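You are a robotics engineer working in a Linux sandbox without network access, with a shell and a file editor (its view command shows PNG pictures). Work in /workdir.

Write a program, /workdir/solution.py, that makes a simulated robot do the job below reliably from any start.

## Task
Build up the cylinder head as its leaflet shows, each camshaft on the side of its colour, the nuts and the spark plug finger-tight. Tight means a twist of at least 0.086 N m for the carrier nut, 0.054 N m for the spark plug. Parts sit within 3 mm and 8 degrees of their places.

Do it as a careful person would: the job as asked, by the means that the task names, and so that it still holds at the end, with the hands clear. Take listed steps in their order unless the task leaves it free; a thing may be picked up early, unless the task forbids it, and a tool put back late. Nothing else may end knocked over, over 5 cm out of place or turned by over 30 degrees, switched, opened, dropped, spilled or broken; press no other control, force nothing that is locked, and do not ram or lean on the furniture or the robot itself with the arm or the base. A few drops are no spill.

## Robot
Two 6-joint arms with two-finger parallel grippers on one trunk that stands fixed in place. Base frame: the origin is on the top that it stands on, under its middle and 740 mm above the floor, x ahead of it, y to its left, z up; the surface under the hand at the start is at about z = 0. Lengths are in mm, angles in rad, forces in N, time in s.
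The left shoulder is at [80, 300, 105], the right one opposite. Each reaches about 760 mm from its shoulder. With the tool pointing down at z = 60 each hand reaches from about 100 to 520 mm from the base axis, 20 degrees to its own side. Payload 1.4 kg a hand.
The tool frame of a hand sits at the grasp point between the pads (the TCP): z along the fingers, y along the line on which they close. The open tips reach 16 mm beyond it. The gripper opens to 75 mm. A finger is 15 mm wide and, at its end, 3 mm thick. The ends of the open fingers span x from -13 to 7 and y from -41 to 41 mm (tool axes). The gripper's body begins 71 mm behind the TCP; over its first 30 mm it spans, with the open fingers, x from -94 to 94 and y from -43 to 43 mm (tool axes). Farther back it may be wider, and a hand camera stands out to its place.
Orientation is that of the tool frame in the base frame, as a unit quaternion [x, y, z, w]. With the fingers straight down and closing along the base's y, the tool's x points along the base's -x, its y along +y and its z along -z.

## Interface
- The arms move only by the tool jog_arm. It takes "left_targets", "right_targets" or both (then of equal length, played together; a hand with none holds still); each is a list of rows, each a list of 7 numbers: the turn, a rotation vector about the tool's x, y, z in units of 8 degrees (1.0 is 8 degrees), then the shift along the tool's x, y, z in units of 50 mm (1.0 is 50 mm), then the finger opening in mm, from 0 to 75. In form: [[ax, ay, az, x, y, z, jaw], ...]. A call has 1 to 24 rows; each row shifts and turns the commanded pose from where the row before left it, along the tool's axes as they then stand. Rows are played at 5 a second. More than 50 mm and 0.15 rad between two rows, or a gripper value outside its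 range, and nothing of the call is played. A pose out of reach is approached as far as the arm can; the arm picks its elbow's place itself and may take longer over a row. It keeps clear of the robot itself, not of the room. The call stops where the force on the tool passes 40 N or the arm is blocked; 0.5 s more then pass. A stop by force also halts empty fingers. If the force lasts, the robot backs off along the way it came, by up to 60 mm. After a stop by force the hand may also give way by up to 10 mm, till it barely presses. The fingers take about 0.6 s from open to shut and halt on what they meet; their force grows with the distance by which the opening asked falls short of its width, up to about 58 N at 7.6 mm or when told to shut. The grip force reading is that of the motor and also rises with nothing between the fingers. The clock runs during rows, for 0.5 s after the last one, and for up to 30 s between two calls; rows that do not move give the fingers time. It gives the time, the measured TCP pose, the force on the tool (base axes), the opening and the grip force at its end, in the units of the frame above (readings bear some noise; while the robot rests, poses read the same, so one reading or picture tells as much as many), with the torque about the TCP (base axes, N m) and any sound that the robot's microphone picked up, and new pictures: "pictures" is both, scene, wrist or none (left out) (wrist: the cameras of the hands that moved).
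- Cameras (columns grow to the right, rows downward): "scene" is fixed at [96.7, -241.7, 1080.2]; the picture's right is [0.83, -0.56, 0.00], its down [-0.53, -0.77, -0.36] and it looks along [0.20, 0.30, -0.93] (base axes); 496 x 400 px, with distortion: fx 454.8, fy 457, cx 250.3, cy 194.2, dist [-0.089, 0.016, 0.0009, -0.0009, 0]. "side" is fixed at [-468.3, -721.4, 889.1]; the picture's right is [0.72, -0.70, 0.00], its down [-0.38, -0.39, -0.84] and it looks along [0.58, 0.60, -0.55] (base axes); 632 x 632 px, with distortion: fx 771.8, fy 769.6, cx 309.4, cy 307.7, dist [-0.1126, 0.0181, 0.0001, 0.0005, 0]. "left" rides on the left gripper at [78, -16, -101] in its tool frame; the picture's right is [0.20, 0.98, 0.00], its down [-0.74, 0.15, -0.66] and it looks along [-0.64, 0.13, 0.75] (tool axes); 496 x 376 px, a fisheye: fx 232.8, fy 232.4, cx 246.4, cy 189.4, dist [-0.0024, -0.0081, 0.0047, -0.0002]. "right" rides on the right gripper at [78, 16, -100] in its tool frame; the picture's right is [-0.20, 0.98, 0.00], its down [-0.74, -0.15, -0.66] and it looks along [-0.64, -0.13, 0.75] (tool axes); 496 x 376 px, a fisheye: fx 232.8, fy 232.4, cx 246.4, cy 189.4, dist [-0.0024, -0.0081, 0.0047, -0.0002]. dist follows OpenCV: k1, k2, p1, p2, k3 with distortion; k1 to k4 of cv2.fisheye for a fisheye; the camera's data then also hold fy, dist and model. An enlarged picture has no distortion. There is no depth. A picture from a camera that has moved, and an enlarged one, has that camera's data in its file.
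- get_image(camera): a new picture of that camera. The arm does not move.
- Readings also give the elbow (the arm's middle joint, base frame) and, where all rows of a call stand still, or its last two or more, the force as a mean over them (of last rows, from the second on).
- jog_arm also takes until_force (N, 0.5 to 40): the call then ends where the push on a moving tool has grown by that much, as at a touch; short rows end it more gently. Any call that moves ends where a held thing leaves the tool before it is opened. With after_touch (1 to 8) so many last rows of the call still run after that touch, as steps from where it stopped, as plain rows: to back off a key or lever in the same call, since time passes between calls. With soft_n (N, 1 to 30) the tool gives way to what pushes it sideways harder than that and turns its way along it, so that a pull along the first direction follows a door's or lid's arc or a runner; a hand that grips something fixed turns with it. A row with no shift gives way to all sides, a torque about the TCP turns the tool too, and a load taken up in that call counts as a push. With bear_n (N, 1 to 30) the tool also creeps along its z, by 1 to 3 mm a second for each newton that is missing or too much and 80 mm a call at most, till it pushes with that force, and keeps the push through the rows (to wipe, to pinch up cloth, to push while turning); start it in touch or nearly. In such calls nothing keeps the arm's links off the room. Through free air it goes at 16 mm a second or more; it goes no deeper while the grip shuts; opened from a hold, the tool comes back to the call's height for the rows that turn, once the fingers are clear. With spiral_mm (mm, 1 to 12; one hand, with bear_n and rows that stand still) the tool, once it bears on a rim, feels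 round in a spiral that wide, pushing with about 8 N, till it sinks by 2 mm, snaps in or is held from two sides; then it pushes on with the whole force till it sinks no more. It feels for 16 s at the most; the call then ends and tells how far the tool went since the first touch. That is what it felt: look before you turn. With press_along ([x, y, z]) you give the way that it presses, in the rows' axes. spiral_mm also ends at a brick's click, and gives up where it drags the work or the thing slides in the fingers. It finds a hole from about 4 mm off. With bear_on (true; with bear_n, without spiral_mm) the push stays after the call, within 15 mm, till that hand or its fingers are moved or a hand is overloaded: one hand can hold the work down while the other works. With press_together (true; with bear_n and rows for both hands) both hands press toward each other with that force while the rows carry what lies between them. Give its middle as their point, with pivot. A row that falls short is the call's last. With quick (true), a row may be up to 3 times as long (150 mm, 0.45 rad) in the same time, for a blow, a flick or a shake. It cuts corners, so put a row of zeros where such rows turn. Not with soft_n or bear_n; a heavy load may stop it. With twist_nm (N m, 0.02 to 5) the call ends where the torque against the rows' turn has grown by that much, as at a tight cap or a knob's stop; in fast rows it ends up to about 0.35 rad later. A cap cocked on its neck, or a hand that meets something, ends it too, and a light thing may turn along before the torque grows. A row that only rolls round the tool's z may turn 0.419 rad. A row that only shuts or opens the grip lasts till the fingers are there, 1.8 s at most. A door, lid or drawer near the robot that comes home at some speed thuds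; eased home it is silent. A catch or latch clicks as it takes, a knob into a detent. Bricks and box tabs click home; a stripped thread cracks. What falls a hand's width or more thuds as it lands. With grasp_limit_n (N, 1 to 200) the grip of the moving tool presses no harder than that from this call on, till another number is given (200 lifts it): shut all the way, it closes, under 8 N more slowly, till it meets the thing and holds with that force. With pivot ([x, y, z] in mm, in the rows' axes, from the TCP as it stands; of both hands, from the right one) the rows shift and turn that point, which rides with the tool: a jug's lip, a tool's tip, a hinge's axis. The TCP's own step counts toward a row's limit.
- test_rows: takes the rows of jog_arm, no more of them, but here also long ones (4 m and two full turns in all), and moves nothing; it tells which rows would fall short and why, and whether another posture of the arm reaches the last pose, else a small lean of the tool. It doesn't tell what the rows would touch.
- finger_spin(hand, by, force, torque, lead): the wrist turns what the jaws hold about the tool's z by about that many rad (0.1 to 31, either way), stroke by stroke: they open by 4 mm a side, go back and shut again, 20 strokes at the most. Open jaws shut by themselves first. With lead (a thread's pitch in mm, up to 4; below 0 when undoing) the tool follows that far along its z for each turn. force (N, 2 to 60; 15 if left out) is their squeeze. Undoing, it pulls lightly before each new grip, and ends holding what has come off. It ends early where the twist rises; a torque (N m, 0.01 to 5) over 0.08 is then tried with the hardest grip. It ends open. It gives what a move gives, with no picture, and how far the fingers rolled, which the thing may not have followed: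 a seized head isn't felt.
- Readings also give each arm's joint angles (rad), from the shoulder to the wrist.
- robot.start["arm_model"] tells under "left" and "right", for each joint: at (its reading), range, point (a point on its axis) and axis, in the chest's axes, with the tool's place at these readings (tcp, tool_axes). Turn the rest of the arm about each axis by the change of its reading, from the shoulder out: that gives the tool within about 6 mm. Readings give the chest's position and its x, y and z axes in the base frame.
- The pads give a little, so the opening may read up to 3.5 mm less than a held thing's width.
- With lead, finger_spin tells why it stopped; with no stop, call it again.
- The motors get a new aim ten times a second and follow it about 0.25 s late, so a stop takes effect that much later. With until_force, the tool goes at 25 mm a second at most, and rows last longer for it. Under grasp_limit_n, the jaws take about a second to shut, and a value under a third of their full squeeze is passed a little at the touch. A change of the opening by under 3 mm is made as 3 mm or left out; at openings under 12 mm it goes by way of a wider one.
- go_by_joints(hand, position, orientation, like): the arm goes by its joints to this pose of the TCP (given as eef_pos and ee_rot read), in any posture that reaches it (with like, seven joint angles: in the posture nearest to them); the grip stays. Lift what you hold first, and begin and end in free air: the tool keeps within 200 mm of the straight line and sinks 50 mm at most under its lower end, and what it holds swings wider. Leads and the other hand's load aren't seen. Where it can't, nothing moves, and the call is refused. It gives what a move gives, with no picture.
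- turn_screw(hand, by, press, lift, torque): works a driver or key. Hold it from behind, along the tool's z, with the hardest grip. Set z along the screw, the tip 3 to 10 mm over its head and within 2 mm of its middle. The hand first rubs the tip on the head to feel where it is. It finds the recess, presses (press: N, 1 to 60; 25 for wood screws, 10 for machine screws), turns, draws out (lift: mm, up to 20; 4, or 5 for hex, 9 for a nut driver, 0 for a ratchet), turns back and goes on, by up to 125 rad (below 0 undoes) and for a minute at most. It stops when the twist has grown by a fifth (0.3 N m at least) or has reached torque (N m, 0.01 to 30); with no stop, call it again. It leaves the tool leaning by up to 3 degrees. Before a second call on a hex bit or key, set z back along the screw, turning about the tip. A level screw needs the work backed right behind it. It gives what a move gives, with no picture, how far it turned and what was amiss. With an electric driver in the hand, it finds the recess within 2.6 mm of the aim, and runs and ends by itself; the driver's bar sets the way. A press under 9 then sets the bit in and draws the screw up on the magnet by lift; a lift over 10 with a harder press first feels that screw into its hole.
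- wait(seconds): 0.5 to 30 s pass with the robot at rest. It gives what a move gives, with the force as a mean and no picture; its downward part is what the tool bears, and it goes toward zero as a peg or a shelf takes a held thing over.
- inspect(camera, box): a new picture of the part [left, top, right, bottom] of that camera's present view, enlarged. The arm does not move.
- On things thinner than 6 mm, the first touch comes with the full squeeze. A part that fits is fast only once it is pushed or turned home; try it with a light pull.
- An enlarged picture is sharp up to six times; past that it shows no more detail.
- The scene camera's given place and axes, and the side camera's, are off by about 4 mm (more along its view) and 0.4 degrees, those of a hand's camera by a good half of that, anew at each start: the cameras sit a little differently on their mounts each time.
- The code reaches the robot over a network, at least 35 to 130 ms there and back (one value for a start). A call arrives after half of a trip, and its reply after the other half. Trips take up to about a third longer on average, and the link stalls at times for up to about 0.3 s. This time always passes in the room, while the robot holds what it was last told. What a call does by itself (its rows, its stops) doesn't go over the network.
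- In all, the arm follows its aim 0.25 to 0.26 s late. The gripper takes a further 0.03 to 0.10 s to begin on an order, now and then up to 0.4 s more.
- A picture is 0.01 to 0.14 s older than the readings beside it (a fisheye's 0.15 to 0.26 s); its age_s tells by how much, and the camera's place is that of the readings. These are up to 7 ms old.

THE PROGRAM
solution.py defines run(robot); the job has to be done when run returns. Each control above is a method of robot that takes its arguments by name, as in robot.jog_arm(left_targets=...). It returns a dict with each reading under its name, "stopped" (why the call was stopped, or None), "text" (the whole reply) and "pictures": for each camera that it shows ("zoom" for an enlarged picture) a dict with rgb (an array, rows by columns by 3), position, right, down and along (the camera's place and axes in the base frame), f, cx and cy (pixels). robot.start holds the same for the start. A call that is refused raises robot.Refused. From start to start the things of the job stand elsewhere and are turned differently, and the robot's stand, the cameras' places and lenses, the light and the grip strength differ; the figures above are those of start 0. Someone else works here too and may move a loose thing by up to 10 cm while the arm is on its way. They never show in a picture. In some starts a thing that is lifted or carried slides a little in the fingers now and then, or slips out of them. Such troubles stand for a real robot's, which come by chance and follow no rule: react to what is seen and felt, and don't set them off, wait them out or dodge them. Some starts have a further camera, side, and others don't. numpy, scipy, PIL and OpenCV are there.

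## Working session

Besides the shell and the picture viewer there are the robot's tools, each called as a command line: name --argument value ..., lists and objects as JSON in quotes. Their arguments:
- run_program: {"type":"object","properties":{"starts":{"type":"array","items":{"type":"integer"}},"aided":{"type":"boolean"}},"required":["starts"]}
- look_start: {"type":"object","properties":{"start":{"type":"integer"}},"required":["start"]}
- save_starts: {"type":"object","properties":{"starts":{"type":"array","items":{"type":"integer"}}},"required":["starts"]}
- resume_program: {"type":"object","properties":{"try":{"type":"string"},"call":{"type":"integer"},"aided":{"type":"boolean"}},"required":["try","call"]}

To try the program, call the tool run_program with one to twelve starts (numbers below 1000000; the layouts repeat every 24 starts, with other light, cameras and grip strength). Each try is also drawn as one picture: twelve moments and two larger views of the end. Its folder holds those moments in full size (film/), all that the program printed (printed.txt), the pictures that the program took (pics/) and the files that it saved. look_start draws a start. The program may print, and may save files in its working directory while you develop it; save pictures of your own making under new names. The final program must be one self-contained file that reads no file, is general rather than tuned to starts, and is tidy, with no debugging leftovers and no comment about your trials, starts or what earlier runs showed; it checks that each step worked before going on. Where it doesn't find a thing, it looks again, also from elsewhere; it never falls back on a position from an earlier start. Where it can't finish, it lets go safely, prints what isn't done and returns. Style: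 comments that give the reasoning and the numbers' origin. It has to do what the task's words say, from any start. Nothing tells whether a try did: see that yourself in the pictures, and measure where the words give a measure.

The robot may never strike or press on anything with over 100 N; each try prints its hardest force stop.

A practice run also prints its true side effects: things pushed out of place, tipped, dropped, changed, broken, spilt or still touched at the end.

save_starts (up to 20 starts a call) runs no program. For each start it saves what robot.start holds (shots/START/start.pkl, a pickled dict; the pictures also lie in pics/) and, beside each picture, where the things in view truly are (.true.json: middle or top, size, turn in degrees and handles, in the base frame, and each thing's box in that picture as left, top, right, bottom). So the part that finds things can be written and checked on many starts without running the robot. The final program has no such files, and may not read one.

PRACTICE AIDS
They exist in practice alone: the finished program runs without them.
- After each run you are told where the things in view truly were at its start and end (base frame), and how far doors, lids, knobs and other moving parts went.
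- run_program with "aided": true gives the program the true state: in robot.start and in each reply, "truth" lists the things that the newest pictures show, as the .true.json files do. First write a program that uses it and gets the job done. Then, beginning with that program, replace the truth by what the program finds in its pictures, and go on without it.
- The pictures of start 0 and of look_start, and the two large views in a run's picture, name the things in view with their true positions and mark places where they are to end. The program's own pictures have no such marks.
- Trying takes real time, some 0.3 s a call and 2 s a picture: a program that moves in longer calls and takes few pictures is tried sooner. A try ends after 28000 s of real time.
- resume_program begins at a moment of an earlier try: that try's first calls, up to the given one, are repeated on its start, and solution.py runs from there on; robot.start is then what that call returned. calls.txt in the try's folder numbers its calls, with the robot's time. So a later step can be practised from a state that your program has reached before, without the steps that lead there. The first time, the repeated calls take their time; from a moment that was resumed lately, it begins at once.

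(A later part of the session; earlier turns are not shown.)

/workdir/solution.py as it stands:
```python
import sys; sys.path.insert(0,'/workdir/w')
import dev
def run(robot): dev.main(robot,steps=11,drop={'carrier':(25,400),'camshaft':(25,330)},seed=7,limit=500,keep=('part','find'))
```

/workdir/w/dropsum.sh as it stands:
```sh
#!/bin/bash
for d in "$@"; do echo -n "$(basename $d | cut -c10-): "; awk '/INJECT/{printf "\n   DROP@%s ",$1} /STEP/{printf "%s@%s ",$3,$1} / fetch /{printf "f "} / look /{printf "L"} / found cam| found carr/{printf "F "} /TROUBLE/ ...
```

run_program --starts '[75,76,77,78,79,80,81,82,83,84,85,86]' --aided true

```text
start 75: the program ran to its end; ended at 1403 s after 786 calls; force stops 0; side effects: none; picture: runs/050_start75/film.png
truly, at the start (base frame, mm): blue inlet camshaft middle [503.0, 256.0, 34.0], turned -93.0 degrees; red exhaust camshaft middle [420.0, 260.0, 34.0], turned -93.0 degrees; bucket tappet middle [203.0, 308.0, 11.0], turned -31.0 degrees; bucket tappet middle [163.0, 31.0, 11.0], turned -132.0 degrees; bucket tappet middle [124.0, 155.0, 11.0], turned 88.0 degrees; bucket tappet middle [245.0, 180.0, 11.0], turned 91.0 degrees; dowel pin middle [354.0, -58.0, 12.0], turned -30.0 degrees; cam carrier middle [241.0, 29.0, 9.0], turned 25.0 degrees; dowel pin middle [379.0, -183.0, 12.0], turned 134.0 degrees; cam carrier middle [352.0, -124.0, 9.0], turned 72.0 degrees; carrier nut middle [218.0, -120.0, 6.0], turned 82.0 degrees; carrier nut middle [409.0, -41.0, 6.0], turned 83.0 degrees; carrier nut middle [117.0, -109.0, 6.0], turned 81.0 degrees; carrier nut middle [248.0, -170.0, 6.0], turned 20.0 degrees; spark plug middle [477.0, -133.0, 48.0], turned -110.0 degrees; large golden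 gear middle [377.0, -285.0, 19.0], turned -90.0 degrees
truly, at the end (base frame, mm): blue inlet camshaft middle [404.0, 87.0, 98.0], turned -90.0 degrees; red exhaust camshaft middle [326.0, 89.0, 98.0], turned -90.0 degrees; bucket tappet middle [327.0, 100.0, 73.0], turned -121.0 degrees; bucket tappet middle [403.0, 99.0, 73.0], turned -146.0 degrees; bucket tappet middle [327.0, 61.0, 73.0], turned -166.0 degrees; bucket tappet middle [403.0, 61.0, 73.0], turned 106.0 degrees; dowel pin middle [365.0, 28.0, 99.0], turned 15.0 degrees; cam carrier middle [365.0, 132.0, 107.0], turned 90.0 degrees; dowel pin middle [365.0, 132.0, 99.0], turned 150.0 degrees; cam carrier middle [365.0, 29.0, 107.0], turned 90.0 degrees; carrier nut middle [218.0, -120.0, 6.0], turned 82.0 degrees; carrier nut middle [409.0, -41.0, 6.0], turned 83.0 degrees; carrier nut middle [117.0, -109.0, 6.0], turned 81.0 degrees; carrier nut middle [248.0, -170.0, 6.0], turned 20.0 degrees; spark plug middle [365.0, 80.0, 99.0], turned -30.0 degrees; camshaft rest middle [462.0, 250.0, 16.0], turned -93.0 degrees
END ok 11 calls 786 real 1715 cpu 238

start 76: the program ran to its end; ended at 3094 s after 1345 calls; force stops 0; side effects: none; picture: runs/050_start76/film.png
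truly, at the start (base frame, mm): blue inlet camshaft middle [510.0, 280.0, 34.0], turned -90.0 degrees; red exhaust camshaft middle [189.0, 2.0, 18.0], turned -176.0 degrees; bucket tappet middle [239.0, 286.0, 11.0], turned -106.0 degrees; bucket tappet middle [122.0, 140.0, 11.0], turned -95.0 degrees; bucket tappet middle [241.0, 195.0, 11.0], turned 108.0 degrees; bucket tappet middle [162.0, 277.0, 11.0], turned -129.0 degrees; dowel pin middle [372.0, -184.0, 12.0], turned 7.0 degrees; cam carrier middle [291.0, -101.0, 9.0], turned -125.0 degrees; dowel pin middle [520.0, 157.0, 12.0], turned -54.0 degrees; cam carrier middle [500.0, 18.0, 9.0], turned -18.0 degrees; carrier nut middle [537.0, -213.0, 6.0], turned 51.0 degrees; carrier nut middle [532.0, -126.0, 6.0], turned 19.0 degrees; carrier nut middle [345.0, 194.0, 6.0], turned -3.0 degrees; carrier nut middle [188.0, -115.0, 6.0], turned 138.0 degrees; spark plug middle [459.0, -168.0, 48.0], turned -94.0 degrees; large golden gear middle [377.0, -285.0, 19.0], turned -90.0 degrees
truly, at the end (base frame, mm): blue inlet camshaft middle [403.0, 87.0, 98.0], turned -90.0 degrees; red exhaust camshaft middle [326.0, 88.0, 98.0], turned -90.0 degrees; bucket tappet middle [403.0, 99.0, 73.0], turned 179.0 degrees; bucket tappet middle [328.0, 61.0, 73.0], turned -22.0 degrees; bucket tappet middle [403.0, 61.0, 73.0], turned 168.0 degrees; bucket tappet middle [327.0, 99.0, 73.0], turned 95.0 degrees; cam carrier middle [365.0, 28.0, 107.0], turned -90.0 degrees; dowel pin middle [365.0, 28.0, 99.0], turned -24.0 degrees; cam carrier middle [491.0, 133.0, 39.0], turned -66.0 degrees; carrier nut middle [537.0, -213.0, 6.0], turned 51.0 degrees; carrier nut middle [532.0, -126.0, 6.0], turned 19.0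 degrees; carrier nut middle [345.0, 194.0, 6.0], turned -3.0 degrees; carrier nut middle [188.0, -115.0, 6.0], turned 138.0 degrees; spark plug middle [365.0, 80.0, 99.0], turned -16.0 degrees; pin stand middle [462.0, -130.0, 12.0], turned -94.0 degrees; thrust collar middle [460.0, -265.0, 22.0], turned -90.0 degrees
END FAIL limit 10 calls 1345 real 3529 cpu 1345

start 77: the program ran to its end; ended at 1355 s after 738 calls; force stops 0; side effects: none; picture: runs/050_start77/film.png
truly, at the start (base frame, mm): blue inlet camshaft middle [400.0, 419.0, 34.0], turned -91.0 degrees; red exhaust camshaft middle [180.0, 300.0, 18.0], turned -97.0 degrees; bucket tappet middle [213.0, 415.0, 11.0], turned -138.0 degrees; bucket tappet middle [476.0, 492.0, 11.0], turned 79.0 degrees; bucket tappet middle [453.0, 163.0, 11.0], turned -118.0 degrees; bucket tappet middle [242.0, 472.0, 11.0], turned 172.0 degrees; dowel pin middle [470.0, 318.0, 12.0], turned 66.0 degrees; cam carrier middle [215.0, 77.0, 9.0], turned -85.0 degrees; dowel pin middle [151.0, 203.0, 12.0], turned 153.0 degrees; cam carrier middle [46.0, 130.0, 9.0], turned 55.0 degrees; carrier nut middle [458.0, 94.0, 6.0], turned 88.0 degrees; carrier nut middle [394.0, 87.0, 6.0], turned 30.0 degrees; carrier nut middle [178.0, 159.0, 6.0], turned -13.0 degrees; carrier nut middle [340.0, 47.0, 6.0], turned 35.0 degrees; spark plug middle [459.0, -29.0, 48.0], turned -97.0 degrees; bronze bush middle [405.0, -238.0, 20.0], turned -90.0 degrees
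truly, at the end (base frame, mm): blue inlet camshaft middle [353.0, 237.0, 98.0], turned -90.0 degrees; red exhaust camshaft middle [276.0, 237.0, 98.0], turned -90.0 degrees; bucket tappet middle [353.0, 249.0, 73.0], turned 101.0 degrees; bucket tappet middle [277.0, 249.0, 73.0], turned 34.0 degrees; bucket tappet middle [353.0, 210.0, 73.0], turned -60.0 degrees; bucket tappet middle [277.0, 211.0, 73.0], turned 89.0 degrees; dowel pin middle [315.0, 282.0, 99.0], turned 79.0 degrees; cam carrier middle [315.0, 179.0, 107.0], turned -90.0 degrees; dowel pin middle [315.0, 178.0, 99.0], turned -101.0 degrees; cam carrier middle [315.0, 282.0, 107.0], turned 90.0 degrees; carrier nut middle [458.0, 94.0, 6.0], turned 88.0 degrees; carrier nut middle [394.0, 87.0, 6.0], turned 30.0 degrees; carrier nut middle [178.0, 159.0, 6.0], turned -13.0 degrees; carrier nut middle [340.0, 47.0, 6.0], turned 35.0 degrees; spark plug middle [315.0, 230.0, 99.0], turned -15.0 degrees; camshaft rest middle [360.0, 412.0, 16.0], turned -91.0 degrees
END ok 11 calls 738 real 1846 cpu 291

start 78: the program did not end by itself; ended at 1997 s after 1015 calls; force stops 0; side effects: none; picture: runs/050_start78/film.png
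truly, at the start (base frame, mm): blue inlet camshaft middle [433.0, 279.0, 34.0], turned -91.0 degrees; red exhaust camshaft middle [235.0, 288.0, 18.0], turned 104.0 degrees; bucket tappet middle [502.0, 213.0, 11.0], turned 17.0 degrees; bucket tappet middle [499.0, 155.0, 11.0], turned 86.0 degrees; bucket tappet middle [289.0, 336.0, 11.0], turned -21.0 degrees; bucket tappet middle [287.0, 237.0, 11.0], turned 110.0 degrees; dowel pin middle [252.0, -210.0, 12.0], turned 133.0 degrees; cam carrier middle [192.0, 114.0, 9.0], turned -121.0 degrees; dowel pin middle [342.0, -134.0, 12.0], turned -127.0 degrees; cam carrier middle [279.0, -94.0, 9.0], turned 11.0 degrees; carrier nut middle [347.0, -41.0, 6.0], turned 18.0 degrees; carrier nut middle [136.0, -95.0, 6.0], turned 103.0 degrees; carrier nut middle [495.0, 45.0, 6.0], turned 97.0 degrees; carrier nut middle [453.0, -64.0, 6.0], turned -127.0 degrees; spark plug middle [513.0, -126.0, 48.0], turned -87.0 degrees; large golden gear middle [377.0, -285.0, 19.0], turned -90.0 degrees
truly, at the end (base frame, mm): blue inlet camshaft middle [402.0, 88.0, 98.0], turned -90.0 degrees; red exhaust camshaft middle [326.0, 88.0, 98.0], turned -90.0 degrees; bucket tappet middle [403.0, 99.0, 73.0], turned -58.0 degrees; bucket tappet middle [403.0, 60.0, 73.0], turned 86.0 degrees; bucket tappet middle [327.0, 99.0, 73.0], turned -95.0 degrees; bucket tappet middle [327.0, 61.0, 73.0], turned 155.0 degrees; dowel pin middle [365.0, 132.0, 99.0], turned 176.0 degrees; cam carrier middle [341.0, 118.0, 119.0], turned -81.0 degrees; dowel pin middle [365.0, 28.0, 99.0], turned -96.0 degrees; cam carrier middle [365.0, 28.0, 107.0], turned 90.0 degrees; carrier nut middle [347.0, -41.0, 6.0], turned 18.0 degrees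; carrier nut middle [136.0, -95.0, 6.0], turned 103.0 degrees; carrier nut middle [495.0, 45.0, 6.0], turned 97.0 degrees; carrier nut middle [453.0, -64.0, 6.0], turned -127.0 degrees; spark plug middle [365.0, 80.0, 99.0], turned -1.0 degrees; cylinder head leaflet middle [663.0, 37.0, 133.0], turned -91.0 degrees

start 79: the program ran to its end; ended at 1295 s after 709 calls; force stops 0; side effects: none; picture: runs/050_start79/film.png
truly, at the start (base frame, mm): blue inlet camshaft middle [493.0, 71.0, 18.0], turned 104.0 degrees; red exhaust camshaft middle [398.0, 259.0, 34.0], turned -89.0 degrees; bucket tappet middle [231.0, 222.0, 11.0], turned -71.0 degrees; bucket tappet middle [251.0, 356.0, 11.0], turned -137.0 degrees; bucket tappet middle [315.0, 214.0, 11.0], turned -86.0 degrees; bucket tappet middle [282.0, 268.0, 11.0], turned -176.0 degrees; dowel pin middle [560.0, -204.0, 12.0], turned -165.0 degrees; cam carrier middle [158.0, 45.0, 9.0], turned -8.0 degrees; dowel pin middle [253.0, -185.0, 12.0], turned 96.0 degrees; cam carrier middle [353.0, -119.0, 9.0], turned -67.0 degrees; carrier nut middle [374.0, -33.0, 6.0], turned -54.0 degrees; carrier nut middle [515.0, -48.0, 6.0], turned 28.0 degrees; carrier nut middle [533.0, 89.0, 6.0], turned -1.0 degrees; carrier nut middle [154.0, -62.0, 6.0], turned -132.0 degrees; spark plug middle [473.0, -172.0, 48.0], turned -83.0 degrees; large golden gear middle [377.0, -285.0, 19.0], turned -90.0 degrees
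truly, at the end (base frame, mm): blue inlet camshaft middle [402.0, 89.0, 98.0], turned -90.0 degrees; red exhaust camshaft middle [400.0, 260.0, 34.0], turned -90.0 degrees; bucket tappet middle [327.0, 61.0, 73.0], turned -11.0 degrees; bucket tappet middle [327.0, 99.0, 73.0], turned 164.0 degrees; bucket tappet middle [403.0, 61.0, 73.0], turned -11.0 degrees; bucket tappet middle [403.0, 99.0, 73.0], turned 94.0 degrees; dowel pin middle [365.0, 132.0, 99.0], turned -136.0 degrees; cam carrier middle [158.0, 45.0, 9.0], turned -8.0 degrees; cam carrier middle [353.0, -119.0, 9.0], turned -67.0 degrees; carrier nut middle [374.0, -33.0, 6.0], turned -54.0 degrees; carrier nut middle [515.0, -48.0, 6.0], turned 28.0 degrees; carrier nut middle [533.0, 89.0, 6.0], turned -1.0 degrees; carrier nut middle [154.0, -62.0, 6.0], turned -132.0 degrees; spark plug middle [365.0, 80.0, 99.0], turned -30.0 degrees; camshaft rest middle [442.0, 252.0, 16.0], turned -90.0 degrees; cylinder head leaflet middle [660.0, 87.0, 133.0], turned -91.0 degrees
END FAIL a camshaft could not be fitted (the left arm has no clear way) 8 calls 709 real 1873 cpu 336

start 80: the program ran to its end; ended at 1518 s after 879 calls; force stops 0; side effects: none; picture: runs/050_start80/film.png
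truly, at the start (base frame, mm): blue inlet camshaft middle [408.0, 583.0, 34.0], turned -91.0 degrees; red exhaust camshaft middle [142.0, 580.0, 18.0], turned -123.0 degrees; bucket tappet middle [129.0, 415.0, 11.0], turned -154.0 degrees; bucket tappet middle [532.0, 572.0, 11.0], turned 158.0 degrees; bucket tappet middle [486.0, 642.0, 11.0], turned 162.0 degrees; bucket tappet middle [248.0, 385.0, 11.0], turned 170.0 degrees; dowel pin middle [267.0, 134.0, 12.0], turned 27.0 degrees; cam carrier middle [384.0, 229.0, 9.0], turned 112.0 degrees; dowel pin middle [414.0, 477.0, 12.0], turned 97.0 degrees; cam carrier middle [161.0, 182.0, 9.0], turned 156.0 degrees; carrier nut middle [568.0, 97.0, 6.0], turned 92.0 degrees; carrier nut middle [536.0, 148.0, 6.0], turned -67.0 degrees; carrier nut middle [423.0, 139.0, 6.0], turned 51.0 degrees; carrier nut middle [243.0, 283.0, 6.0], turned -54.0 degrees; spark plug middle [487.0, 142.0, 48.0], turned -90.0 degrees; gearbox mainshaft middle [365.0, -200.0, 104.0], turned -90.0 degrees
truly, at the end (base frame, mm): blue inlet camshaft middle [403.0, 388.0, 98.0], turned -90.0 degrees; red exhaust camshaft middle [327.0, 387.0, 98.0], turned -90.0 degrees; bucket tappet middle [327.0, 361.0, 73.0], turned 130.0 degrees; bucket tappet middle [403.0, 399.0, 73.0], turned 83.0 degrees; bucket tappet middle [327.0, 399.0, 73.0], turned -152.0 degrees; bucket tappet middle [403.0, 361.0, 73.0], turned -56.0 degrees; dowel pin middle [365.0, 432.0, 99.0], turned 73.0 degrees; cam carrier middle [365.0, 328.0, 107.0], turned 90.0 degrees; dowel pin middle [365.0, 328.0, 99.0], turned 144.0 degrees; cam carrier middle [366.0, 432.0, 107.0], turned 90.0 degrees; carrier nut middle [568.0, 97.0, 6.0], turned 92.0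 degrees; carrier nut middle [536.0, 148.0, 6.0], turned -67.0 degrees; carrier nut middle [423.0, 139.0, 6.0], turned 51.0 degrees; carrier nut middle [243.0, 283.0, 6.0], turned -54.0 degrees; spark plug middle [365.0, 380.0, 99.0], turned 14.0 degrees; camshaft rest middle [364.0, 574.0, 16.0], turned -90.0 degrees
END ok 11 calls 879 real 1782 cpu 243

start 81: the program ran to its end; ended at 1867 s after 1012 calls; force stops 0; side effects: ch exhaust was dropped, not set down; ch carrier was dropped, not set down; ch inlet was dropped, not set down; picture: runs/050_start81/film.png
truly, at the start (base frame, mm): blue inlet camshaft middle [452.0, 285.0, 34.0], turned -90.0 degrees; red exhaust camshaft middle [368.0, 285.0, 34.0], turned -90.0 degrees; bucket tappet middle [313.0, 243.0, 11.0], turned -104.0 degrees; bucket tappet middle [536.0, 183.0, 11.0], turned 98.0 degrees; bucket tappet middle [128.0, 242.0, 11.0], turned 97.0 degrees; bucket tappet middle [515.0, 336.0, 11.0], turned 86.0 degrees; dowel pin middle [236.0, 129.0, 12.0], turned -93.0 degrees; cam carrier middle [318.0, -116.0, 9.0], turned 133.0 degrees; dowel pin middle [515.0, 24.0, 12.0], turned 154.0 degrees; cam carrier middle [267.0, 226.0, 9.0], turned 176.0 degrees; carrier nut middle [269.0, -24.0, 6.0], turned 0.0 degrees; carrier nut middle [522.0, -8.0, 6.0], turned 1.0 degrees; carrier nut middle [157.0, 78.0, 6.0], turned 109.0 degrees; carrier nut middle [547.0, -192.0, 6.0], turned 139.0 degrees; spark plug middle [426.0, -123.0, 48.0], turned -101.0 degrees; large golden gear middle [377.0, -285.0, 19.0], turned -90.0 degrees
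truly, at the end (base frame, mm): blue inlet camshaft middle [402.0, 89.0, 98.0], turned -90.0 degrees; red exhaust camshaft middle [328.0, 87.0, 98.0], turned -90.0 degrees; bucket tappet middle [403.0, 99.0, 73.0], turned 166.0 degrees; bucket tappet middle [403.0, 61.0, 73.0], turned 23.0 degrees; bucket tappet middle [327.0, 61.0, 73.0], turned 156.0 degrees; bucket tappet middle [327.0, 99.0, 73.0], turned -4.0 degrees; dowel pin middle [365.0, 132.0, 99.0], turned -33.0 degrees; cam carrier middle [365.0, 28.0, 107.0], turned -90.0 degrees; dowel pin middle [365.0, 28.0, 99.0], turned -115.0 degrees; cam carrier middle [365.0, 132.0, 107.0], turned -90.0 degrees; carrier nut middle [269.0, -24.0, 6.0], turned 0.0 degrees; carrier nut middle [522.0, -8.0, 6.0], turned 1.0 degrees; carrier nut middle [157.0, 78.0, 6.0], turned 109.0 degrees; carrier nut middle [547.0, -192.0, 6.0], turned 139.0 degrees; spark plug middle [365.0, 80.0, 99.0], turned -15.0 degrees; camshaft rest middle [420.0, 273.0, 16.0], turned -91.0 degrees
END ok 11 calls 1012 real 2222 cpu 390

start 82: the program ran to its end; ended at 1409 s after 774 calls; force stops 0; side effects: none; picture: runs/050_start82/film.png
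truly, at the start (base frame, mm): blue inlet camshaft middle [466.0, 593.0, 34.0], turned -83.0 degrees; red exhaust camshaft middle [238.0, 290.0, 18.0], turned 94.0 degrees; bucket tappet middle [287.0, 535.0, 11.0], turned -47.0 degrees; bucket tappet middle [264.0, 592.0, 11.0], turned -84.0 degrees; bucket tappet middle [218.0, 656.0, 11.0], turned -81.0 degrees; bucket tappet middle [201.0, 451.0, 11.0], turned 170.0 degrees; dowel pin middle [381.0, 155.0, 12.0], turned 125.0 degrees; cam carrier middle [114.0, 456.0, 9.0], turned 34.0 degrees; dowel pin middle [416.0, 127.0, 12.0], turned 113.0 degrees; cam carrier middle [172.0, 169.0, 9.0], turned -7.0 degrees; carrier nut middle [514.0, 382.0, 6.0], turned -135.0 degrees; carrier nut middle [488.0, 459.0, 6.0], turned -153.0 degrees; carrier nut middle [294.0, 163.0, 6.0], turned -38.0 degrees; carrier nut middle [442.0, 180.0, 6.0], turned -39.0 degrees; spark plug middle [490.0, 202.0, 48.0], turned -91.0 degrees; gearbox mainshaft middle [365.0, -200.0, 104.0], turned -90.0 degrees
truly, at the end (base frame, mm): blue inlet camshaft middle [402.0, 388.0, 98.0], turned -90.0 degrees; red exhaust camshaft middle [326.0, 387.0, 98.0], turned -90.0 degrees; bucket tappet middle [403.0, 360.0, 73.0], turned -1.0 degrees; bucket tappet middle [327.0, 361.0, 73.0], turned -113.0 degrees; bucket tappet middle [327.0, 399.0, 73.0], turned -96.0 degrees; bucket tappet middle [403.0, 399.0, 73.0], turned 51.0 degrees; dowel pin middle [365.0, 328.0, 99.0], turned 171.0 degrees; cam carrier middle [365.0, 432.0, 107.0], turned -90.0 degrees; dowel pin middle [365.0, 432.0, 99.0], turned 128.0 degrees; cam carrier middle [364.0, 328.0, 107.0], turned 90.0 degrees; carrier nut middle [514.0, 382.0, 6.0], turned -135.0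 degrees; carrier nut middle [487.0, 456.0, 6.0], turned -158.0 degrees; carrier nut middle [294.0, 163.0, 6.0], turned -38.0 degrees; carrier nut middle [442.0, 180.0, 6.0], turned -39.0 degrees; spark plug middle [365.0, 380.0, 99.0], turned -1.0 degrees; camshaft rest middle [426.0, 580.0, 16.0], turned -83.0 degrees
END ok 11 calls 774 real 1720 cpu 268

start 83: the program ran to its end; ended at 1253 s after 776 calls; force stops 0; side effects: ch carrier is still touched; picture: runs/050_start83/film.png
truly, at the start (base frame, mm): blue inlet camshaft middle [457.0, 310.0, 34.0], turned -88.0 degrees; red exhaust camshaft middle [373.0, 307.0, 34.0], turned -88.0 degrees; bucket tappet middle [275.0, 223.0, 11.0], turned 75.0 degrees; bucket tappet middle [384.0, -64.0, 11.0], turned 23.0 degrees; bucket tappet middle [157.0, 254.0, 11.0], turned -13.0 degrees; bucket tappet middle [195.0, 0.0, 11.0], turned -1.0 degrees; dowel pin middle [207.0, -81.0, 12.0], turned 60.0 degrees; cam carrier middle [285.0, -121.0, 9.0], turned -96.0 degrees; dowel pin middle [489.0, 71.0, 12.0], turned -125.0 degrees; cam carrier middle [152.0, 98.0, 9.0], turned 145.0 degrees; carrier nut middle [253.0, -28.0, 6.0], turned -61.0 degrees; carrier nut middle [511.0, -193.0, 6.0], turned 24.0 degrees; carrier nut middle [375.0, -188.0, 6.0], turned 84.0 degrees; carrier nut middle [391.0, -137.0, 6.0], turned -137.0 degrees; spark plug middle [458.0, -114.0, 48.0], turned -82.0 degrees; camshaft rest middle [415.0, 300.0, 16.0], turned -88.0 degrees
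truly, at the end (base frame, mm): blue inlet camshaft middle [404.0, 89.0, 98.0], turned -90.0 degrees; red exhaust camshaft middle [326.0, 88.0, 98.0], turned -90.0 degrees; bucket tappet middle [403.0, 99.0, 73.0], turned -1.0 degrees; bucket tappet middle [403.0, 61.0, 73.0], turned -67.0 degrees; bucket tappet middle [327.0, 99.0, 73.0], turned -133.0 degrees; bucket tappet middle [327.0, 61.0, 73.0], turned 29.0 degrees; dowel pin middle [365.0, 132.0, 99.0], turned 106.0 degrees; cam carrier middle [284.0, -139.0, 29.0], turned 97.0 degrees; dowel pin middle [365.0, 28.0, 99.0], turned -19.0 degrees; cam carrier middle [152.0, 98.0, 9.0], turned 145.0 degrees; carrier nut middle [253.0, -28.0, 6.0], turned -61.0 degrees; carrier nut middle [511.0, -193.0, 6.0], turned 24.0 degrees; carrier nut middle [375.0, -188.0, 6.0], turned 84.0 degrees; carrier nut middle [391.0, -137.0, 6.0], turned -137.0 degrees; spark plug middle [365.0, 80.0, 99.0], turned -45.0 degrees; large golden gear middle [377.0, -285.0, 19.0], turned -90.0 degrees
END FAIL a carrier could not be fitted (there is nowhere to put the carrier as it is held) 9 calls 776 real 1513 cpu 208

start 84: the program ran to its end; ended at 1844 s after 967 calls; force stops 0; side effects: none; picture: runs/050_start84/film.png
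truly, at the start (base frame, mm): blue inlet camshaft middle [483.0, 610.0, 34.0], turned -91.0 degrees; red exhaust camshaft middle [399.0, 611.0, 34.0], turned -91.0 degrees; bucket tappet middle [125.0, 532.0, 11.0], turned 146.0 degrees; bucket tappet middle [502.0, 411.0, 11.0], turned 85.0 degrees; bucket tappet middle [83.0, 592.0, 11.0], turned -175.0 degrees; bucket tappet middle [132.0, 329.0, 11.0], turned -2.0 degrees; dowel pin middle [270.0, 177.0, 12.0], turned 102.0 degrees; cam carrier middle [345.0, 244.0, 9.0], turned -80.0 degrees; dowel pin middle [486.0, 308.0, 12.0], turned -15.0 degrees; cam carrier middle [211.0, 435.0, 9.0], turned -178.0 degrees; carrier nut middle [230.0, 295.0, 6.0], turned 154.0 degrees; carrier nut middle [453.0, 229.0, 6.0], turned 103.0 degrees; carrier nut middle [206.0, 245.0, 6.0], turned 41.0 degrees; carrier nut middle [521.0, 306.0, 6.0], turned -176.0 degrees; spark plug middle [429.0, 108.0, 48.0], turned -95.0 degrees; gearbox mainshaft middle [365.0, -200.0, 104.0], turned -90.0 degrees
truly, at the end (base frame, mm): blue inlet camshaft middle [482.0, 591.0, 34.0], turned 89.0 degrees; red exhaust camshaft middle [399.0, 611.0, 34.0], turned -91.0 degrees; bucket tappet middle [327.0, 361.0, 73.0], turned 116.0 degrees; bucket tappet middle [403.0, 361.0, 73.0], turned 145.0 degrees; bucket tappet middle [327.0, 399.0, 73.0], turned -159.0 degrees; bucket tappet middle [403.0, 399.0, 73.0], turned -137.0 degrees; dowel pin middle [365.0, 432.0, 99.0], turned 132.0 degrees; cam carrier middle [345.0, 244.0, 9.0], turned -80.0 degrees; dowel pin middle [365.0, 328.0, 99.0], turned -15.0 degrees; cam carrier middle [211.0, 435.0, 9.0], turned -178.0 degrees; carrier nut middle [230.0, 295.0, 6.0], turned 154.0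 degrees; carrier nut middle [453.0, 229.0, 6.0], turned 103.0 degrees; carrier nut middle [206.0, 245.0, 6.0], turned 41.0 degrees; carrier nut middle [521.0, 306.0, 6.0], turned -176.0 degrees; spark plug middle [365.0, 380.0, 99.0], turned 13.0 degrees; camshaft rest middle [441.0, 601.0, 16.0], turned -91.0 degrees
END FAIL a camshaft could not be fitted (the fingers did not close on the camshaft as planned) 7 calls 967 real 2324 cpu 459

start 85: the program ran to its end; ended at 1868 s after 1015 calls; force stops 0; side effects: none; picture: runs/050_start85/film.png
truly, at the start (base frame, mm): blue inlet camshaft middle [464.0, 295.0, 34.0], turned -101.0 degrees; red exhaust camshaft middle [223.0, 330.0, 18.0], turned 102.0 degrees; bucket tappet middle [528.0, 168.0, 11.0], turned -43.0 degrees; bucket tappet middle [254.0, 253.0, 11.0], turned 73.0 degrees; bucket tappet middle [240.0, 157.0, 11.0], turned 52.0 degrees; bucket tappet middle [258.0, 38.0, 11.0], turned 101.0 degrees; dowel pin middle [478.0, 193.0, 12.0], turned 120.0 degrees; cam carrier middle [215.0, 17.0, 9.0], turned 2.0 degrees; dowel pin middle [377.0, 185.0, 12.0], turned 150.0 degrees; cam carrier middle [267.0, -124.0, 9.0], turned 118.0 degrees; carrier nut middle [520.0, 1.0, 6.0], turned 147.0 degrees; carrier nut middle [297.0, 215.0, 6.0], turned -35.0 degrees; carrier nut middle [510.0, 73.0, 6.0], turned -112.0 degrees; carrier nut middle [192.0, 219.0, 6.0], turned -53.0 degrees; spark plug middle [391.0, -181.0, 48.0], turned -97.0 degrees; large golden gear middle [377.0, -285.0, 19.0], turned -90.0 degrees
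truly, at the end (base frame, mm): blue inlet camshaft middle [402.0, 88.0, 98.0], turned -90.0 degrees; red exhaust camshaft middle [326.0, 89.0, 98.0], turned -90.0 degrees; bucket tappet middle [403.0, 99.0, 73.0], turned -59.0 degrees; bucket tappet middle [327.0, 100.0, 73.0], turned 29.0 degrees; bucket tappet middle [327.0, 61.0, 73.0], turned 128.0 degrees; bucket tappet middle [403.0, 61.0, 73.0], turned -20.0 degrees; dowel pin middle [365.0, 132.0, 99.0], turned 165.0 degrees; cam carrier middle [365.0, 28.0, 107.0], turned 90.0 degrees; dowel pin middle [365.0, 28.0, 99.0], turned -121.0 degrees; cam carrier middle [365.0, 132.0, 107.0], turned -90.0 degrees; carrier nut middle [520.0, 1.0, 6.0], turned 147.0 degrees; carrier nut middle [297.0, 215.0, 6.0], turned -35.0 degrees; carrier nut middle [510.0, 73.0, 6.0], turned -112.0 degrees; carrier nut middle [192.0, 219.0, 6.0], turned -53.0 degrees; spark plug middle [365.0, 80.0, 99.0], turned -18.0 degrees; camshaft rest middle [456.0, 290.0, 16.0], turned -101.0 degrees
END ok 11 calls 1015 real 2123 cpu 358

start 86: the program ran to its end; ended at 1563 s after 870 calls; force stops 0; side effects: none; picture: runs/050_start86/film.png
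truly, at the start (base frame, mm): blue inlet camshaft middle [479.0, 290.0, 34.0], turned -85.0 degrees; red exhaust camshaft middle [215.0, 167.0, 18.0], turned -160.0 degrees; bucket tappet middle [257.0, 341.0, 11.0], turned 47.0 degrees; bucket tappet middle [524.0, 80.0, 11.0], turned 171.0 degrees; bucket tappet middle [316.0, 299.0, 11.0], turned -76.0 degrees; bucket tappet middle [262.0, 251.0, 11.0], turned 137.0 degrees; dowel pin middle [494.0, 169.0, 12.0], turned -53.0 degrees; cam carrier middle [165.0, 33.0, 9.0], turned 86.0 degrees; dowel pin middle [258.0, -92.0, 12.0], turned 146.0 degrees; cam carrier middle [462.0, -210.0, 9.0], turned 98.0 degrees; carrier nut middle [158.0, -195.0, 6.0], turned -52.0 degrees; carrier nut middle [327.0, -57.0, 6.0], turned -141.0 degrees; carrier nut middle [306.0, -98.0, 6.0], turned 168.0 degrees; carrier nut middle [375.0, -43.0, 6.0], turned 114.0 degrees; spark plug middle [450.0, -131.0, 48.0], turned -110.0 degrees; large golden gear middle [377.0, -285.0, 19.0], turned -90.0 degrees
truly, at the end (base frame, mm): blue inlet camshaft middle [403.0, 88.0, 98.0], turned -90.0 degrees; red exhaust camshaft middle [328.0, 87.0, 98.0], turned -90.0 degrees; bucket tappet middle [327.0, 99.0, 73.0], turned 18.0 degrees; bucket tappet middle [403.0, 61.0, 73.0], turned 156.0 degrees; bucket tappet middle [327.0, 61.0, 73.0], turned -121.0 degrees; bucket tappet middle [403.0, 99.0, 73.0], turned 122.0 degrees; dowel pin middle [365.0, 132.0, 99.0], turned -52.0 degrees; cam carrier middle [365.0, 132.0, 107.0], turned 90.0 degrees; dowel pin middle [365.0, 28.0, 99.0], turned -138.0 degrees; cam carrier middle [365.0, 27.0, 107.0], turned 90.0 degrees; carrier nut middle [158.0, -195.0, 6.0], turned -52.0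 degrees; carrier nut middle [331.0, -56.0, 6.0], turned -144.0 degrees; carrier nut middle [306.0, -98.0, 6.0], turned 168.0 degrees; carrier nut middle [375.0, -43.0, 6.0], turned 114.0 degrees; spark plug middle [365.0, 80.0, 99.0], turned -61.0 degrees; camshaft rest middle [440.0, 278.0, 16.0], turned -84.0 degrees
END ok 11 calls 870 real 1825 cpu 257
```

```bash
cd /workdir; cp w/final.py solution.py; w/dropsum.sh runs/050* | sed 's/^\([0-9]*\): .* 7@/\1: 7@/' | cut -c1-900
```

```text
75: 7@441 f seat 
   DROP@453 LF f (relay 23.98) f seat 8@535 f seat 
   DROP@550 LF f seat 9@627 f seat 
   DROP@642 LLF f (relay -0.00) f seat 10@719 f f (relay -0.00) 
   DROP@741 LF f seat 
76: 7@458 f seat 
   DROP@469 LF f (relay -0.02) f seat 8@546 f f 
   DROP@570 LF f (relay 83.88) f seat f seat 9@707 f f f f seat 
   DROP@765 LLF 10@783 f f [810  the fingers landed on something by] f +f seat 
   DROP@844 LLLF LF LF LF [877  no hand can take the carrier where] +LF LF ++LF LF LF LF LF LLF LF LF ++LLF LF LF LF LF ++LLF LF LF LLLF LLF LLLF LF LF LLLF LLF LLF f [1122  the carrier is not where it was] LLF [1132  no hand can take the carrier where] +LF LLLLF LF ++LF LF LLF LLF LF ++LF LF LF LLF LF LF LF LLF ++LF LLF LF ++LLF f [1319  the carrier is not where it was] LLF [1334  no hand can take the carrier where] +LLF 
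77: 7@414 f (relay -0.01) 
   DROP@425 LF f (relay 23.99) f seat 8@497 f seat 
   DROP@511 LLF f (relay -36.14) f (relay 11.48) f seat 9@615 f seat 
   DROP@629 LF f seat 10@676 f seat 
   DROP@691 LF f seat 
78: 7@453 f seat 
   DROP@473 LF f f (relay 108.00) f (relay 47.95) f f (relay 11.94) f seat 8@621 f f (relay -60.28) 
   DROP@642 LF f (relay 96.28) f f (relay 96.22) f (relay 36.14) f f (relay 24.24) f f seat f seat 9@863 f seat 
   DROP@876 LF f seat 10@923 f seat 
   DROP@935 LF LF LF LF LLF [983  no hand can take the carrier where] +LF LF LF LLF ++L
79: 7@497 f 
   DROP@513 LF f (relay 0.01) f seat f seat 8@655 f seat 
   DROP@667 LLF f (relay 35.94) f [709  the left arm has no clear way] f +f +f +f +f +f +f +f +f +f +f +f +f +f +f +f +f +f +f +f +f +f +f +f +f +
80: 7@520 f seat 
   DROP@538 LF f seat f seat 8@678 f seat 
   DROP@693 LF f seat 9@769 f seat 
   DROP@785 LF f [800  the carrier is not where it was] LF 10@811 f seat 
   DROP@824 LF f seat 
81: 7@462 f seat 
   DROP@475 LF f (relay 0.01) f seat 8@553 f seat 
   DROP@565 LF f (relay 96.05) f f (relay 59.93) f [637  the camshaft is not where it was] LF f (relay -107.83) f (relay -47.85) f f (relay -59.94) f seat 9@800 f [808  the carrier is not where it was] LF f seat 
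   DROP@834 LF f seat 10@890 f seat 
   DROP@904 LF f (relay -180.00) f f (relay -0.00) f f seat 
82: 7@396 f seat 
   DROP@414 LF f (relay -36.02) f (relay -0.08) f seat 8@515 f seat 
   DROP@530 LF f seat f seat 9@628 f [633  the carrier is not where it was] LF f seat 
   DROP@652 LF f seat 10@695 f seat 
   DROP@709 LF [718  no hand can take the carrier where] +LF f seat 
83: 7@493 f seat 
   DROP@506 LF f f seat 8@571 f seat 
   DROP@584 LF f (relay -11.98) f seat 9@675 f seat 
   DROP@695 LF f [724  there is nowhere to put the carrie] ++++++++++++++++++++++++++
84: 7@425 f seat 
   DROP@440 LLLLLLF f [477  the left arm cannot reach along a ] f [490  the fingers did not close on the c] f seat f (relay 24.02) f seat f (relay 12.14) f seat f seat f (relay 24.25) f seat f (relay 12.36) f seat f (relay 12.41) f seat f (relay 12.42) 
85: 7@428 f seat 
   DROP@447 LF f (relay 48.01) f seat 8@535 f f (relay -84.27) 
   DROP@552 LF f REAL-STOP@564 f (relay -96.27) f f (relay -36.05) f f (relay -23.89) f f (relay -23.89) f f (relay 0.09) f seat f seat 9@823 f seat 
   DROP@840 LF f seat 10@882 f seat 
   DROP@897 LF f (relay -180.00) f f (relay -0.00) f f seat 
86: 7@446 f seat 
   DROP@460 LF f seat f seat 8@572 f seat 
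   DROP@585 LF f f (relay -60.00) f (relay -36.06) f seat 9@696 f seat 
   DROP@713 LF f (relay -0.00) f seat 10@799 f f seat 
   DROP@826 LF f seat 
```

```bash
cd /workdir; ls -la runs/050_start78 | head -30; tail -5 runs/050_start78/printed.txt; tail -3 runs/050_start78/calls.txt; grep -v "faint\|spare\|faces\|loose" runs/050_start78/log.txt | sed -n '/INJECT (.carrier., 10/,$p' | cut -c1-170 | head -70
```

```text
total 8144
drwxr-xr-x   6 agent agent    4096 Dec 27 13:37 .
drwxr-xr-x 214 agent agent   12288 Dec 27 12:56 ..
-rw-r--r--   1 agent agent   20861 Jan  1  1970 calls.txt
drwxr-xr-x   2 agent agent   12288 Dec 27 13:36 dbg
drwxr-xr-x   2 agent agent    4096 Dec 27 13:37 film
-rw-r--r--   1 agent agent 1405253 Jan  1  1970 film.png
-rw-r--r--   1 agent agent   50376 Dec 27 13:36 log.txt
drwxr-xr-x   2 agent agent   20480 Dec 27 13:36 pics
-rw-r--r--   1 agent agent       0 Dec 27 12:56 printed.txt
-rw-r--r--   1 agent agent 3854409 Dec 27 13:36 rec.pkl
drwxr-xr-x   2 agent agent    4096 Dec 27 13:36 snap
-rw-r--r--   1 agent agent     180 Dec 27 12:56 solution.py
-rw-r--r--   1 agent agent 2919969 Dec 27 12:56 start.pkl
1013 1997.0 s jog_arm
1014 1997.1 s inspect
1015 1997.2 s inspect
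935 INJECT ('carrier', 10) [187.69 115.14 38.85]
935 STOPPED the held thing left the tool (injected)
935 TROUBLE the left arm was stopped: the held thing left the tool (injected)
938     TRUEC [341.0, 118.0, 119.0] -81.00 37
943  look left [366. 77. 136.] 34.40
943  found carrier  [637. -254. 8.] 0.65
944    part 0.59 [-3.29 16.12 7.09] [-10.24 -6.19 20.51] | T [0. -52. 107.] off [-266.8 264.1 92.3] tilt 0/91
948  look left [606. -220. 11.] 43.44
948  found carrier  [688. -226. 9.] 0.67
949    part 0.02 [10.99 6.36 0.6 ] [170.85 0.39 0.26] | T [0. -52. 107.] off [-332.3 245.3 97.8] tilt 0/90
953  look left [619. -221. 11.] 21.95
953  found carrier  [649. -203. 10.] 0.66
954    part 0.42 [-6.95 0.47 -9.51] [-7.41 -0.2 0.58] | T [0. -52. 107.] off [-274.8 228.1 106.6] tilt 0/90
959  look left [604. -210. 11.] 28.24
959  found carrier  [646. -216. 9.] 0.67
960    part 0.29 [-16.47 6.84 -4.55] [-11.46 -0.15 1.41] | T [0. -52. 107.] off [-262.2 235.2 103.2] tilt 0/90
964  look left [366. 224. 11.] 21.23
968  look left [513. 78. 11.] 12.63
983  found carrier  [581. -40. 7.] 0.48
983 TROUBLE no hand can take the carrier where it lies
983 TROUBLE no hand can take the carrier where it lies
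988  look left [522. -43. 11.] 41.64
988  found carrier  [693. -247. 9.] 0.68
989    part 0.24 [2.67 -0.96 3.34] [-12.93 0.2 -0.41] | T [0. -52. 107.] off [-328.7 274.5 94.9] tilt 0/90
993  look left [617. -213. 11.] 17.55
993  found carrier  [648. -205. 10.] 0.65
994    part 0.39 [14.19 -2.12 0.58] [-7.55 -0.26 -1.35] | T [0. -52. 107.] off [-295.3 233. 97.2] tilt 0/90
999  look left [536. -125. 11.] 9.88
999  found carrier  [507. -332. 9.] 0.63
1000    part 0.38 [0.7 12.11 -7.41] [-8.44 -0.08 0.45] | T [0. -52. 107.] off [-140.9 345.4 105.7] tilt 0/90
1004  look left [547. -202. 11.] 20.94
1008  look left [606. -220. 11.] 5.94
1008  found carrier  [660. -189. 9.] 0.64
1009    part 0.63 [-1.19 0.2 -0.29] [-0.52 0.01 -0.24] | T [0. -52. 107.] off [-291.7 214.9 98.6] tilt 0/91
1009 TROUBLE no hand can take the carrier where it lies
1010 TROUBLE no hand can take the carrier where it lies
1015  look left [532. -22. 11.] 5.94
```

```bash
cd /workdir; for s in "79 camshaft., 8" "83 carrier., 9" ; do set -- $s; echo == $1; grep -v "faint\|spare\|faces\|loose\|best" runs/050_start$1/log.txt | sed -n "/INJECT (.$2 $3/,\$p" | cut -c1-170 | head -42; done
```

```text
== 79
667 INJECT ('camshaft', 8) [391.94 267.95 61.15]
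667 STOPPED the held thing left the tool (injected)
667 TROUBLE the left arm was stopped: the held thing left the tool (injected)
670     TRUE blue [402.0, 89.0, 98.0] 8
675  look left [364. 76. 136.] 38.44
679  look left [292. 171. 11.] 19.35
679  found camshaft red [307. 337. 17.] 0.57
680    part 0.59 [0.22 2.16 -1.22] [-0.5 122.04 -0.27] | T [-55. 263. 18.] off [-0.1 -0.9 2. ] tilt 122/122
681  fetch camshaft [307. 339. 15.] left grasp 61 2.96 21.78
684    part 0.66 [-0.09 -1.79 0.28] [0.72 0.18 -0.75] | T [-55. 263. 18.] off [0. 0.9 1.8] tilt 122/122
686    part 0.62 [-0.04 -0.55 0.5 ] [0.1 -0.14 0.12] | T [-55. 263. 18.] off [0. 1.5 1.3] tilt 122/122
689    grasp [0.04 -0.28 0.14] gap 33.60 60.50
690    load [0. -11.46 -11.58 -21.84 0. 0. ]
691    rolled 0.67 0.67 -0.01
691    held 0.67 0.46 33.60 [0.12 0.09 -0.16 0.09 0.05 -0.85] | T [-65. 259. 37.] off [0.8 -0.2 1.1] tilt 119/119
691  deliver [395. 248. 34.] 5.00 0.00 35.94
695    part 0.75 [1.52 -1.05 0.65] [-0. -0.2 0.15] 
696    rolled 0.71 0.72 0.01
696    held 0.71 0.64 33.40 [0.07 -0.04 0.16 -0.13 -0.36 0.04] | T [19. 180. 42.] off [-0.7 0.3 0.2] tilt 41/41
702     z 12.50 [-4.14 0.35 5.79] [0.0, 1.0, -1.3] | T [29. 180. 41.] off [-0.4 0.5 1. ] tilt 38/37
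703     z 9.00 [-2.75 1.11 3.81] [-0.5, -1.2, -0.6] | T [30. 180. 38.] off [-0.8 -0.2 -0. ] tilt 38/37
704     z 5.50 [-3.23 -0.68 1.94] [0.5, 0.3, -0.2] | T [30. 180. 37.] off [-0.3 1.5 0.9] tilt 37/37
705     z 2.00 [-2.2 0.42 1.21] [-0.9, 0.1, 1.9] | T [31. 180. 36.] off [-0.4 0.4 0.7] tilt 37/36
706     z -1.50 [-0.08 -0.08 -0.42] [-1.1, 0.6, 1.2] | T [34. 181. 34.] off [0.5 2. 0.2] tilt 36/36
707     z -5.00 [1.8 0.46 0.01] [-2.5, -0.5, 0.5] | T [35. 180. 35.] off [-0.4 0.4 0.8] tilt 35/35
707    unload [-3.29 -17.57 -14.2 -67.89 -11.07 10.91] [1.75 1.82 -1.06 15.92 -0.99 2.44]
709    risen [-3.8 1.69 1.35]
709  fetch camshaft [396. 255. 34.] left grasp 133 2.14 5.57
709 TROUBLE the left arm has no clear way
709  fetch camshaft [396. 255. 34.] left grasp 132 3.39 6.89
709 TROUBLE the left arm has no clear way
709  fetch camshaft [396. 255. 34.] left grasp 134 4.30 8.12
709 TROUBLE the left arm has no clear way
709  fetch camshaft [396. 255. 34.] left grasp 132 5.48 8.97
709 TROUBLE the left arm has no clear way
709  fetch camshaft [396. 255. 34.] left grasp 134 6.39 10.21
709 TROUBLE the left arm has no clear way
709  fetch camshaft [396. 255. 34.] left grasp 132 7.57 11.06
709 TROUBLE the left arm has no clear way
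709  fetch camshaft [396. 255. 34.] left grasp 140 2.49 12.14
709 TROUBLE the left arm has no clear way
709  fetch camshaft [396. 255. 34.] left grasp 134 8.52 12.34
== 83
695 INJECT ('carrier', 9) [279.83 -119.56 37.95]
695 STOPPED the held thing left the tool (injected)
695 TEXT heard: thud
695 TROUBLE the left arm was stopped: the held thing left the tool (injected)
698     TRUEC [284.0, -141.0, 9.0] 2.00 90
703  look left [285. -119. 11.] 53.27
703  found carrier  [284. -139. 10.] 0.73
704    part 0.82 [0.46 -0.52 -1.78] [-0.1 -0.1 -0.07] | T [-81. -221. 9.] off [0.1 -0.5 0.8] tilt 90/90
704  fetch carrier [284. -140. 9.] left grasp 85 2.56 17.37
708    part 0.75 [-1.63 -2.28 -1.91] [0.33 0.57 -3.05] | T [-81. -221. 9.] off [1.8 1.8 1.5] tilt 90/90
711    part 0.64 [-0.44 -0.35 -0.14] [-0.18 0.3 -0.72] | T [-81. -221. 9.] off [2.2 2.1 1.7] tilt 90/90
720     TRUEC [284.0, -140.0, 9.0] 101.00 90
720    grasp [1.36 -1.49 2.4 ] gap 17.70 49.40
721    load [0. -0.73 -12.14 3.93 0. 0. ]
722    held 0.74 0.30 17.70 [0.01 0.66 -1.09 -2.87 0.56 0.33] | T [-82. -217. 24.] off [1.3 3. -0.6] tilt 91/88
724 TROUBLE there is nowhere to put the carrier as it is held
726 TROUBLE there is nowhere to put the carrier as it is held
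728 TROUBLE there is nowhere to put the carrier as it is held
730 TROUBLE there is nowhere to put the carrier as it is held
732 TROUBLE there is nowhere to put the carrier as it is held
734 TROUBLE there is nowhere to put the carrier as it is held
736 TROUBLE there is nowhere to put the carrier as it is held
738 TROUBLE there is nowhere to put the carrier as it is held
740 TROUBLE there is nowhere to put the carrier as it is held
742 TROUBLE there is nowhere to put the carrier as it is held
744 TROUBLE there is nowhere to put the carrier as it is held
746 TROUBLE there is nowhere to put the carrier as it is held
748 TROUBLE there is nowhere to put the carrier as it is held
750 TROUBLE there is nowhere to put the carrier as it is held
752 TROUBLE there is nowhere to put the carrier as it is held
754 TROUBLE there is nowhere to put the carrier as it is held
756 TROUBLE there is nowhere to put the carrier as it is held
758 TROUBLE there is nowhere to put the carrier as it is held
760 TROUBLE there is nowhere to put the carrier as it is held
762 TROUBLE there is nowhere to put the carrier as it is held
764 TROUBLE there is nowhere to put the carrier as it is held
766 TROUBLE there is nowhere to put the carrier as it is held
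768 TROUBLE there is nowhere to put the carrier as it is held
770 TROUBLE there is nowhere to put the carrier as it is held
772 TROUBLE there is nowhere to put the carrier as it is held
774 TROUBLE there is nowhere to put the carrier as it is held
776 TROUBLE there is nowhere to put the carrier as it is held
```

```bash
free -m; cat /sys/fs/cgroup/memory.max /sys/fs/cgroup/memory.events /sys/fs/cgroup/memory.peak 2>/dev/null; dmesg 2>/dev/null | tail -5; df -h /workdir | tail -1; ls -la --time-style=full-iso /workdir/runs/050_start78/log.txt /workdir/runs/050_start7[679]/log.txt; cd /workdir; for d in runs/0*_start9 runs/0*_start17; do echo $d $(wc -l < $d/calls.txt) $(tail -1 $d/printed.txt | cut -c1-100); done | tail -30
```

```text
               total        used        free      shared  buff/cache   available
Mem:            3984         422        2871          13         970        3562
Swap:              0           0           0
/dev/vda        252G   16G   66G  20% /
-rw-r--r-- 1 agent agent 54392 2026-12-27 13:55:44.284488414 +0000 /workdir/runs/050_start76/log.txt
-rw-r--r-- 1 agent agent 38839 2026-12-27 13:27:08.764435372 +0000 /workdir/runs/050_start77/log.txt
-rw-r--r-- 1 agent agent 50376 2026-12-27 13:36:24.408452552 +0000 /workdir/runs/050_start78/log.txt
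-rw-r--r-- 1 agent agent 31604 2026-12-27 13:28:08.348437215 +0000 /workdir/runs/050_start79/log.txt
runs/005_start9 38 [260, 200, 120] [296.1 197.2 93.7]
runs/006_start9 244 [0.4 0.35 1.42 1.09 0.12 0.39]
runs/007_start9 252
runs/008_start9 135 plug no [ 0.59 0.76 0.77 1.6 -0. -0.91]
runs/009_start9 58 up [188.7, 29.7, 46.0] [0.41, 0.38, -2.61] [-0.14, 0.04, 0.02]
runs/010_start9 132 [ 0.18 -6.08 13.55 -1.45 1.52 -1.27] [ 7.05 26.02 17.44 18.72 18.95 14.9 ]
runs/011_start9 97 cal 0.91 [ 1.58 -1.65 2.48] [-0.43 -0.24 0.22] [ -3.77 -6.74 7.09 0.09 -21.08 -67.89] [366.44
runs/012_start9 47 AssertionError: ('unreach', array([365.14, 29.13, 152.25]))
runs/013_start9 149 sol.Trouble: the left arm was stopped: stopped in row 5 (left hand): the force on the tool passed it
runs/014_start9 901 left hand would fall short: row 1 (row 1: joint 6 at its end (1 is at the shoulder); short by 154.0
runs/015_start9 255 0.7 .......
runs/016_start9 343 SAVED 343
runs/017_start9 343 ValueError: min() iterable argument is empty
runs/018_start9 423 SAVED 423
runs/019_start9 571 back [ 0.75 -0.39 0.51] 0
runs/020_start9 98 tiny [4.5 5. 1.9 4.7 5.1 1.6]
runs/021_start9 184 ValueError: min() iterable argument is empty
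runs/022_start9 295 SAVED 295
runs/023_start9 406 t14 [-3. -7.7 -1.7] [ 0.8 -0.8 -1.1] F [-3.2, -2.7, -0.2] M 0.35 gap 9.4 lag [ 17. 17. -22. 36.
runs/028_start9 841 9 calls 841 real 589 cpu 76
runs/030_start9 564 END ok 8 calls 564 real 320 cpu 15
runs/031_start9 1013 END FAIL the carrier could not be fitted 9 calls 1013 real 277 cpu 14
runs/032_start9 955 END FAIL the carrier could not be fitted 10 calls 955 real 80 cpu 14
runs/033_start9 1461 END FAIL the nut could not be fitted 13 calls 1461 real 618 cpu 29
runs/037_start9 1378 END ok 15 calls 1378 real 1696 cpu 175
runs/039_start9 343 END ok 1 calls 343 real 2036 cpu 475
runs/041_start9 222 END ok 0 calls 222 real 583 cpu 91
runs/025_start17 Refused: 75.1 is not a number from 0 to 75
runs/037_start17 1016 END ok 15 calls 1016 real 1460 cpu 140
runs/040_start17 1194 END ok 1 calls 1194 real 1989 cpu 740bash: runs/025_start17/calls.txt: No such file or directory
```

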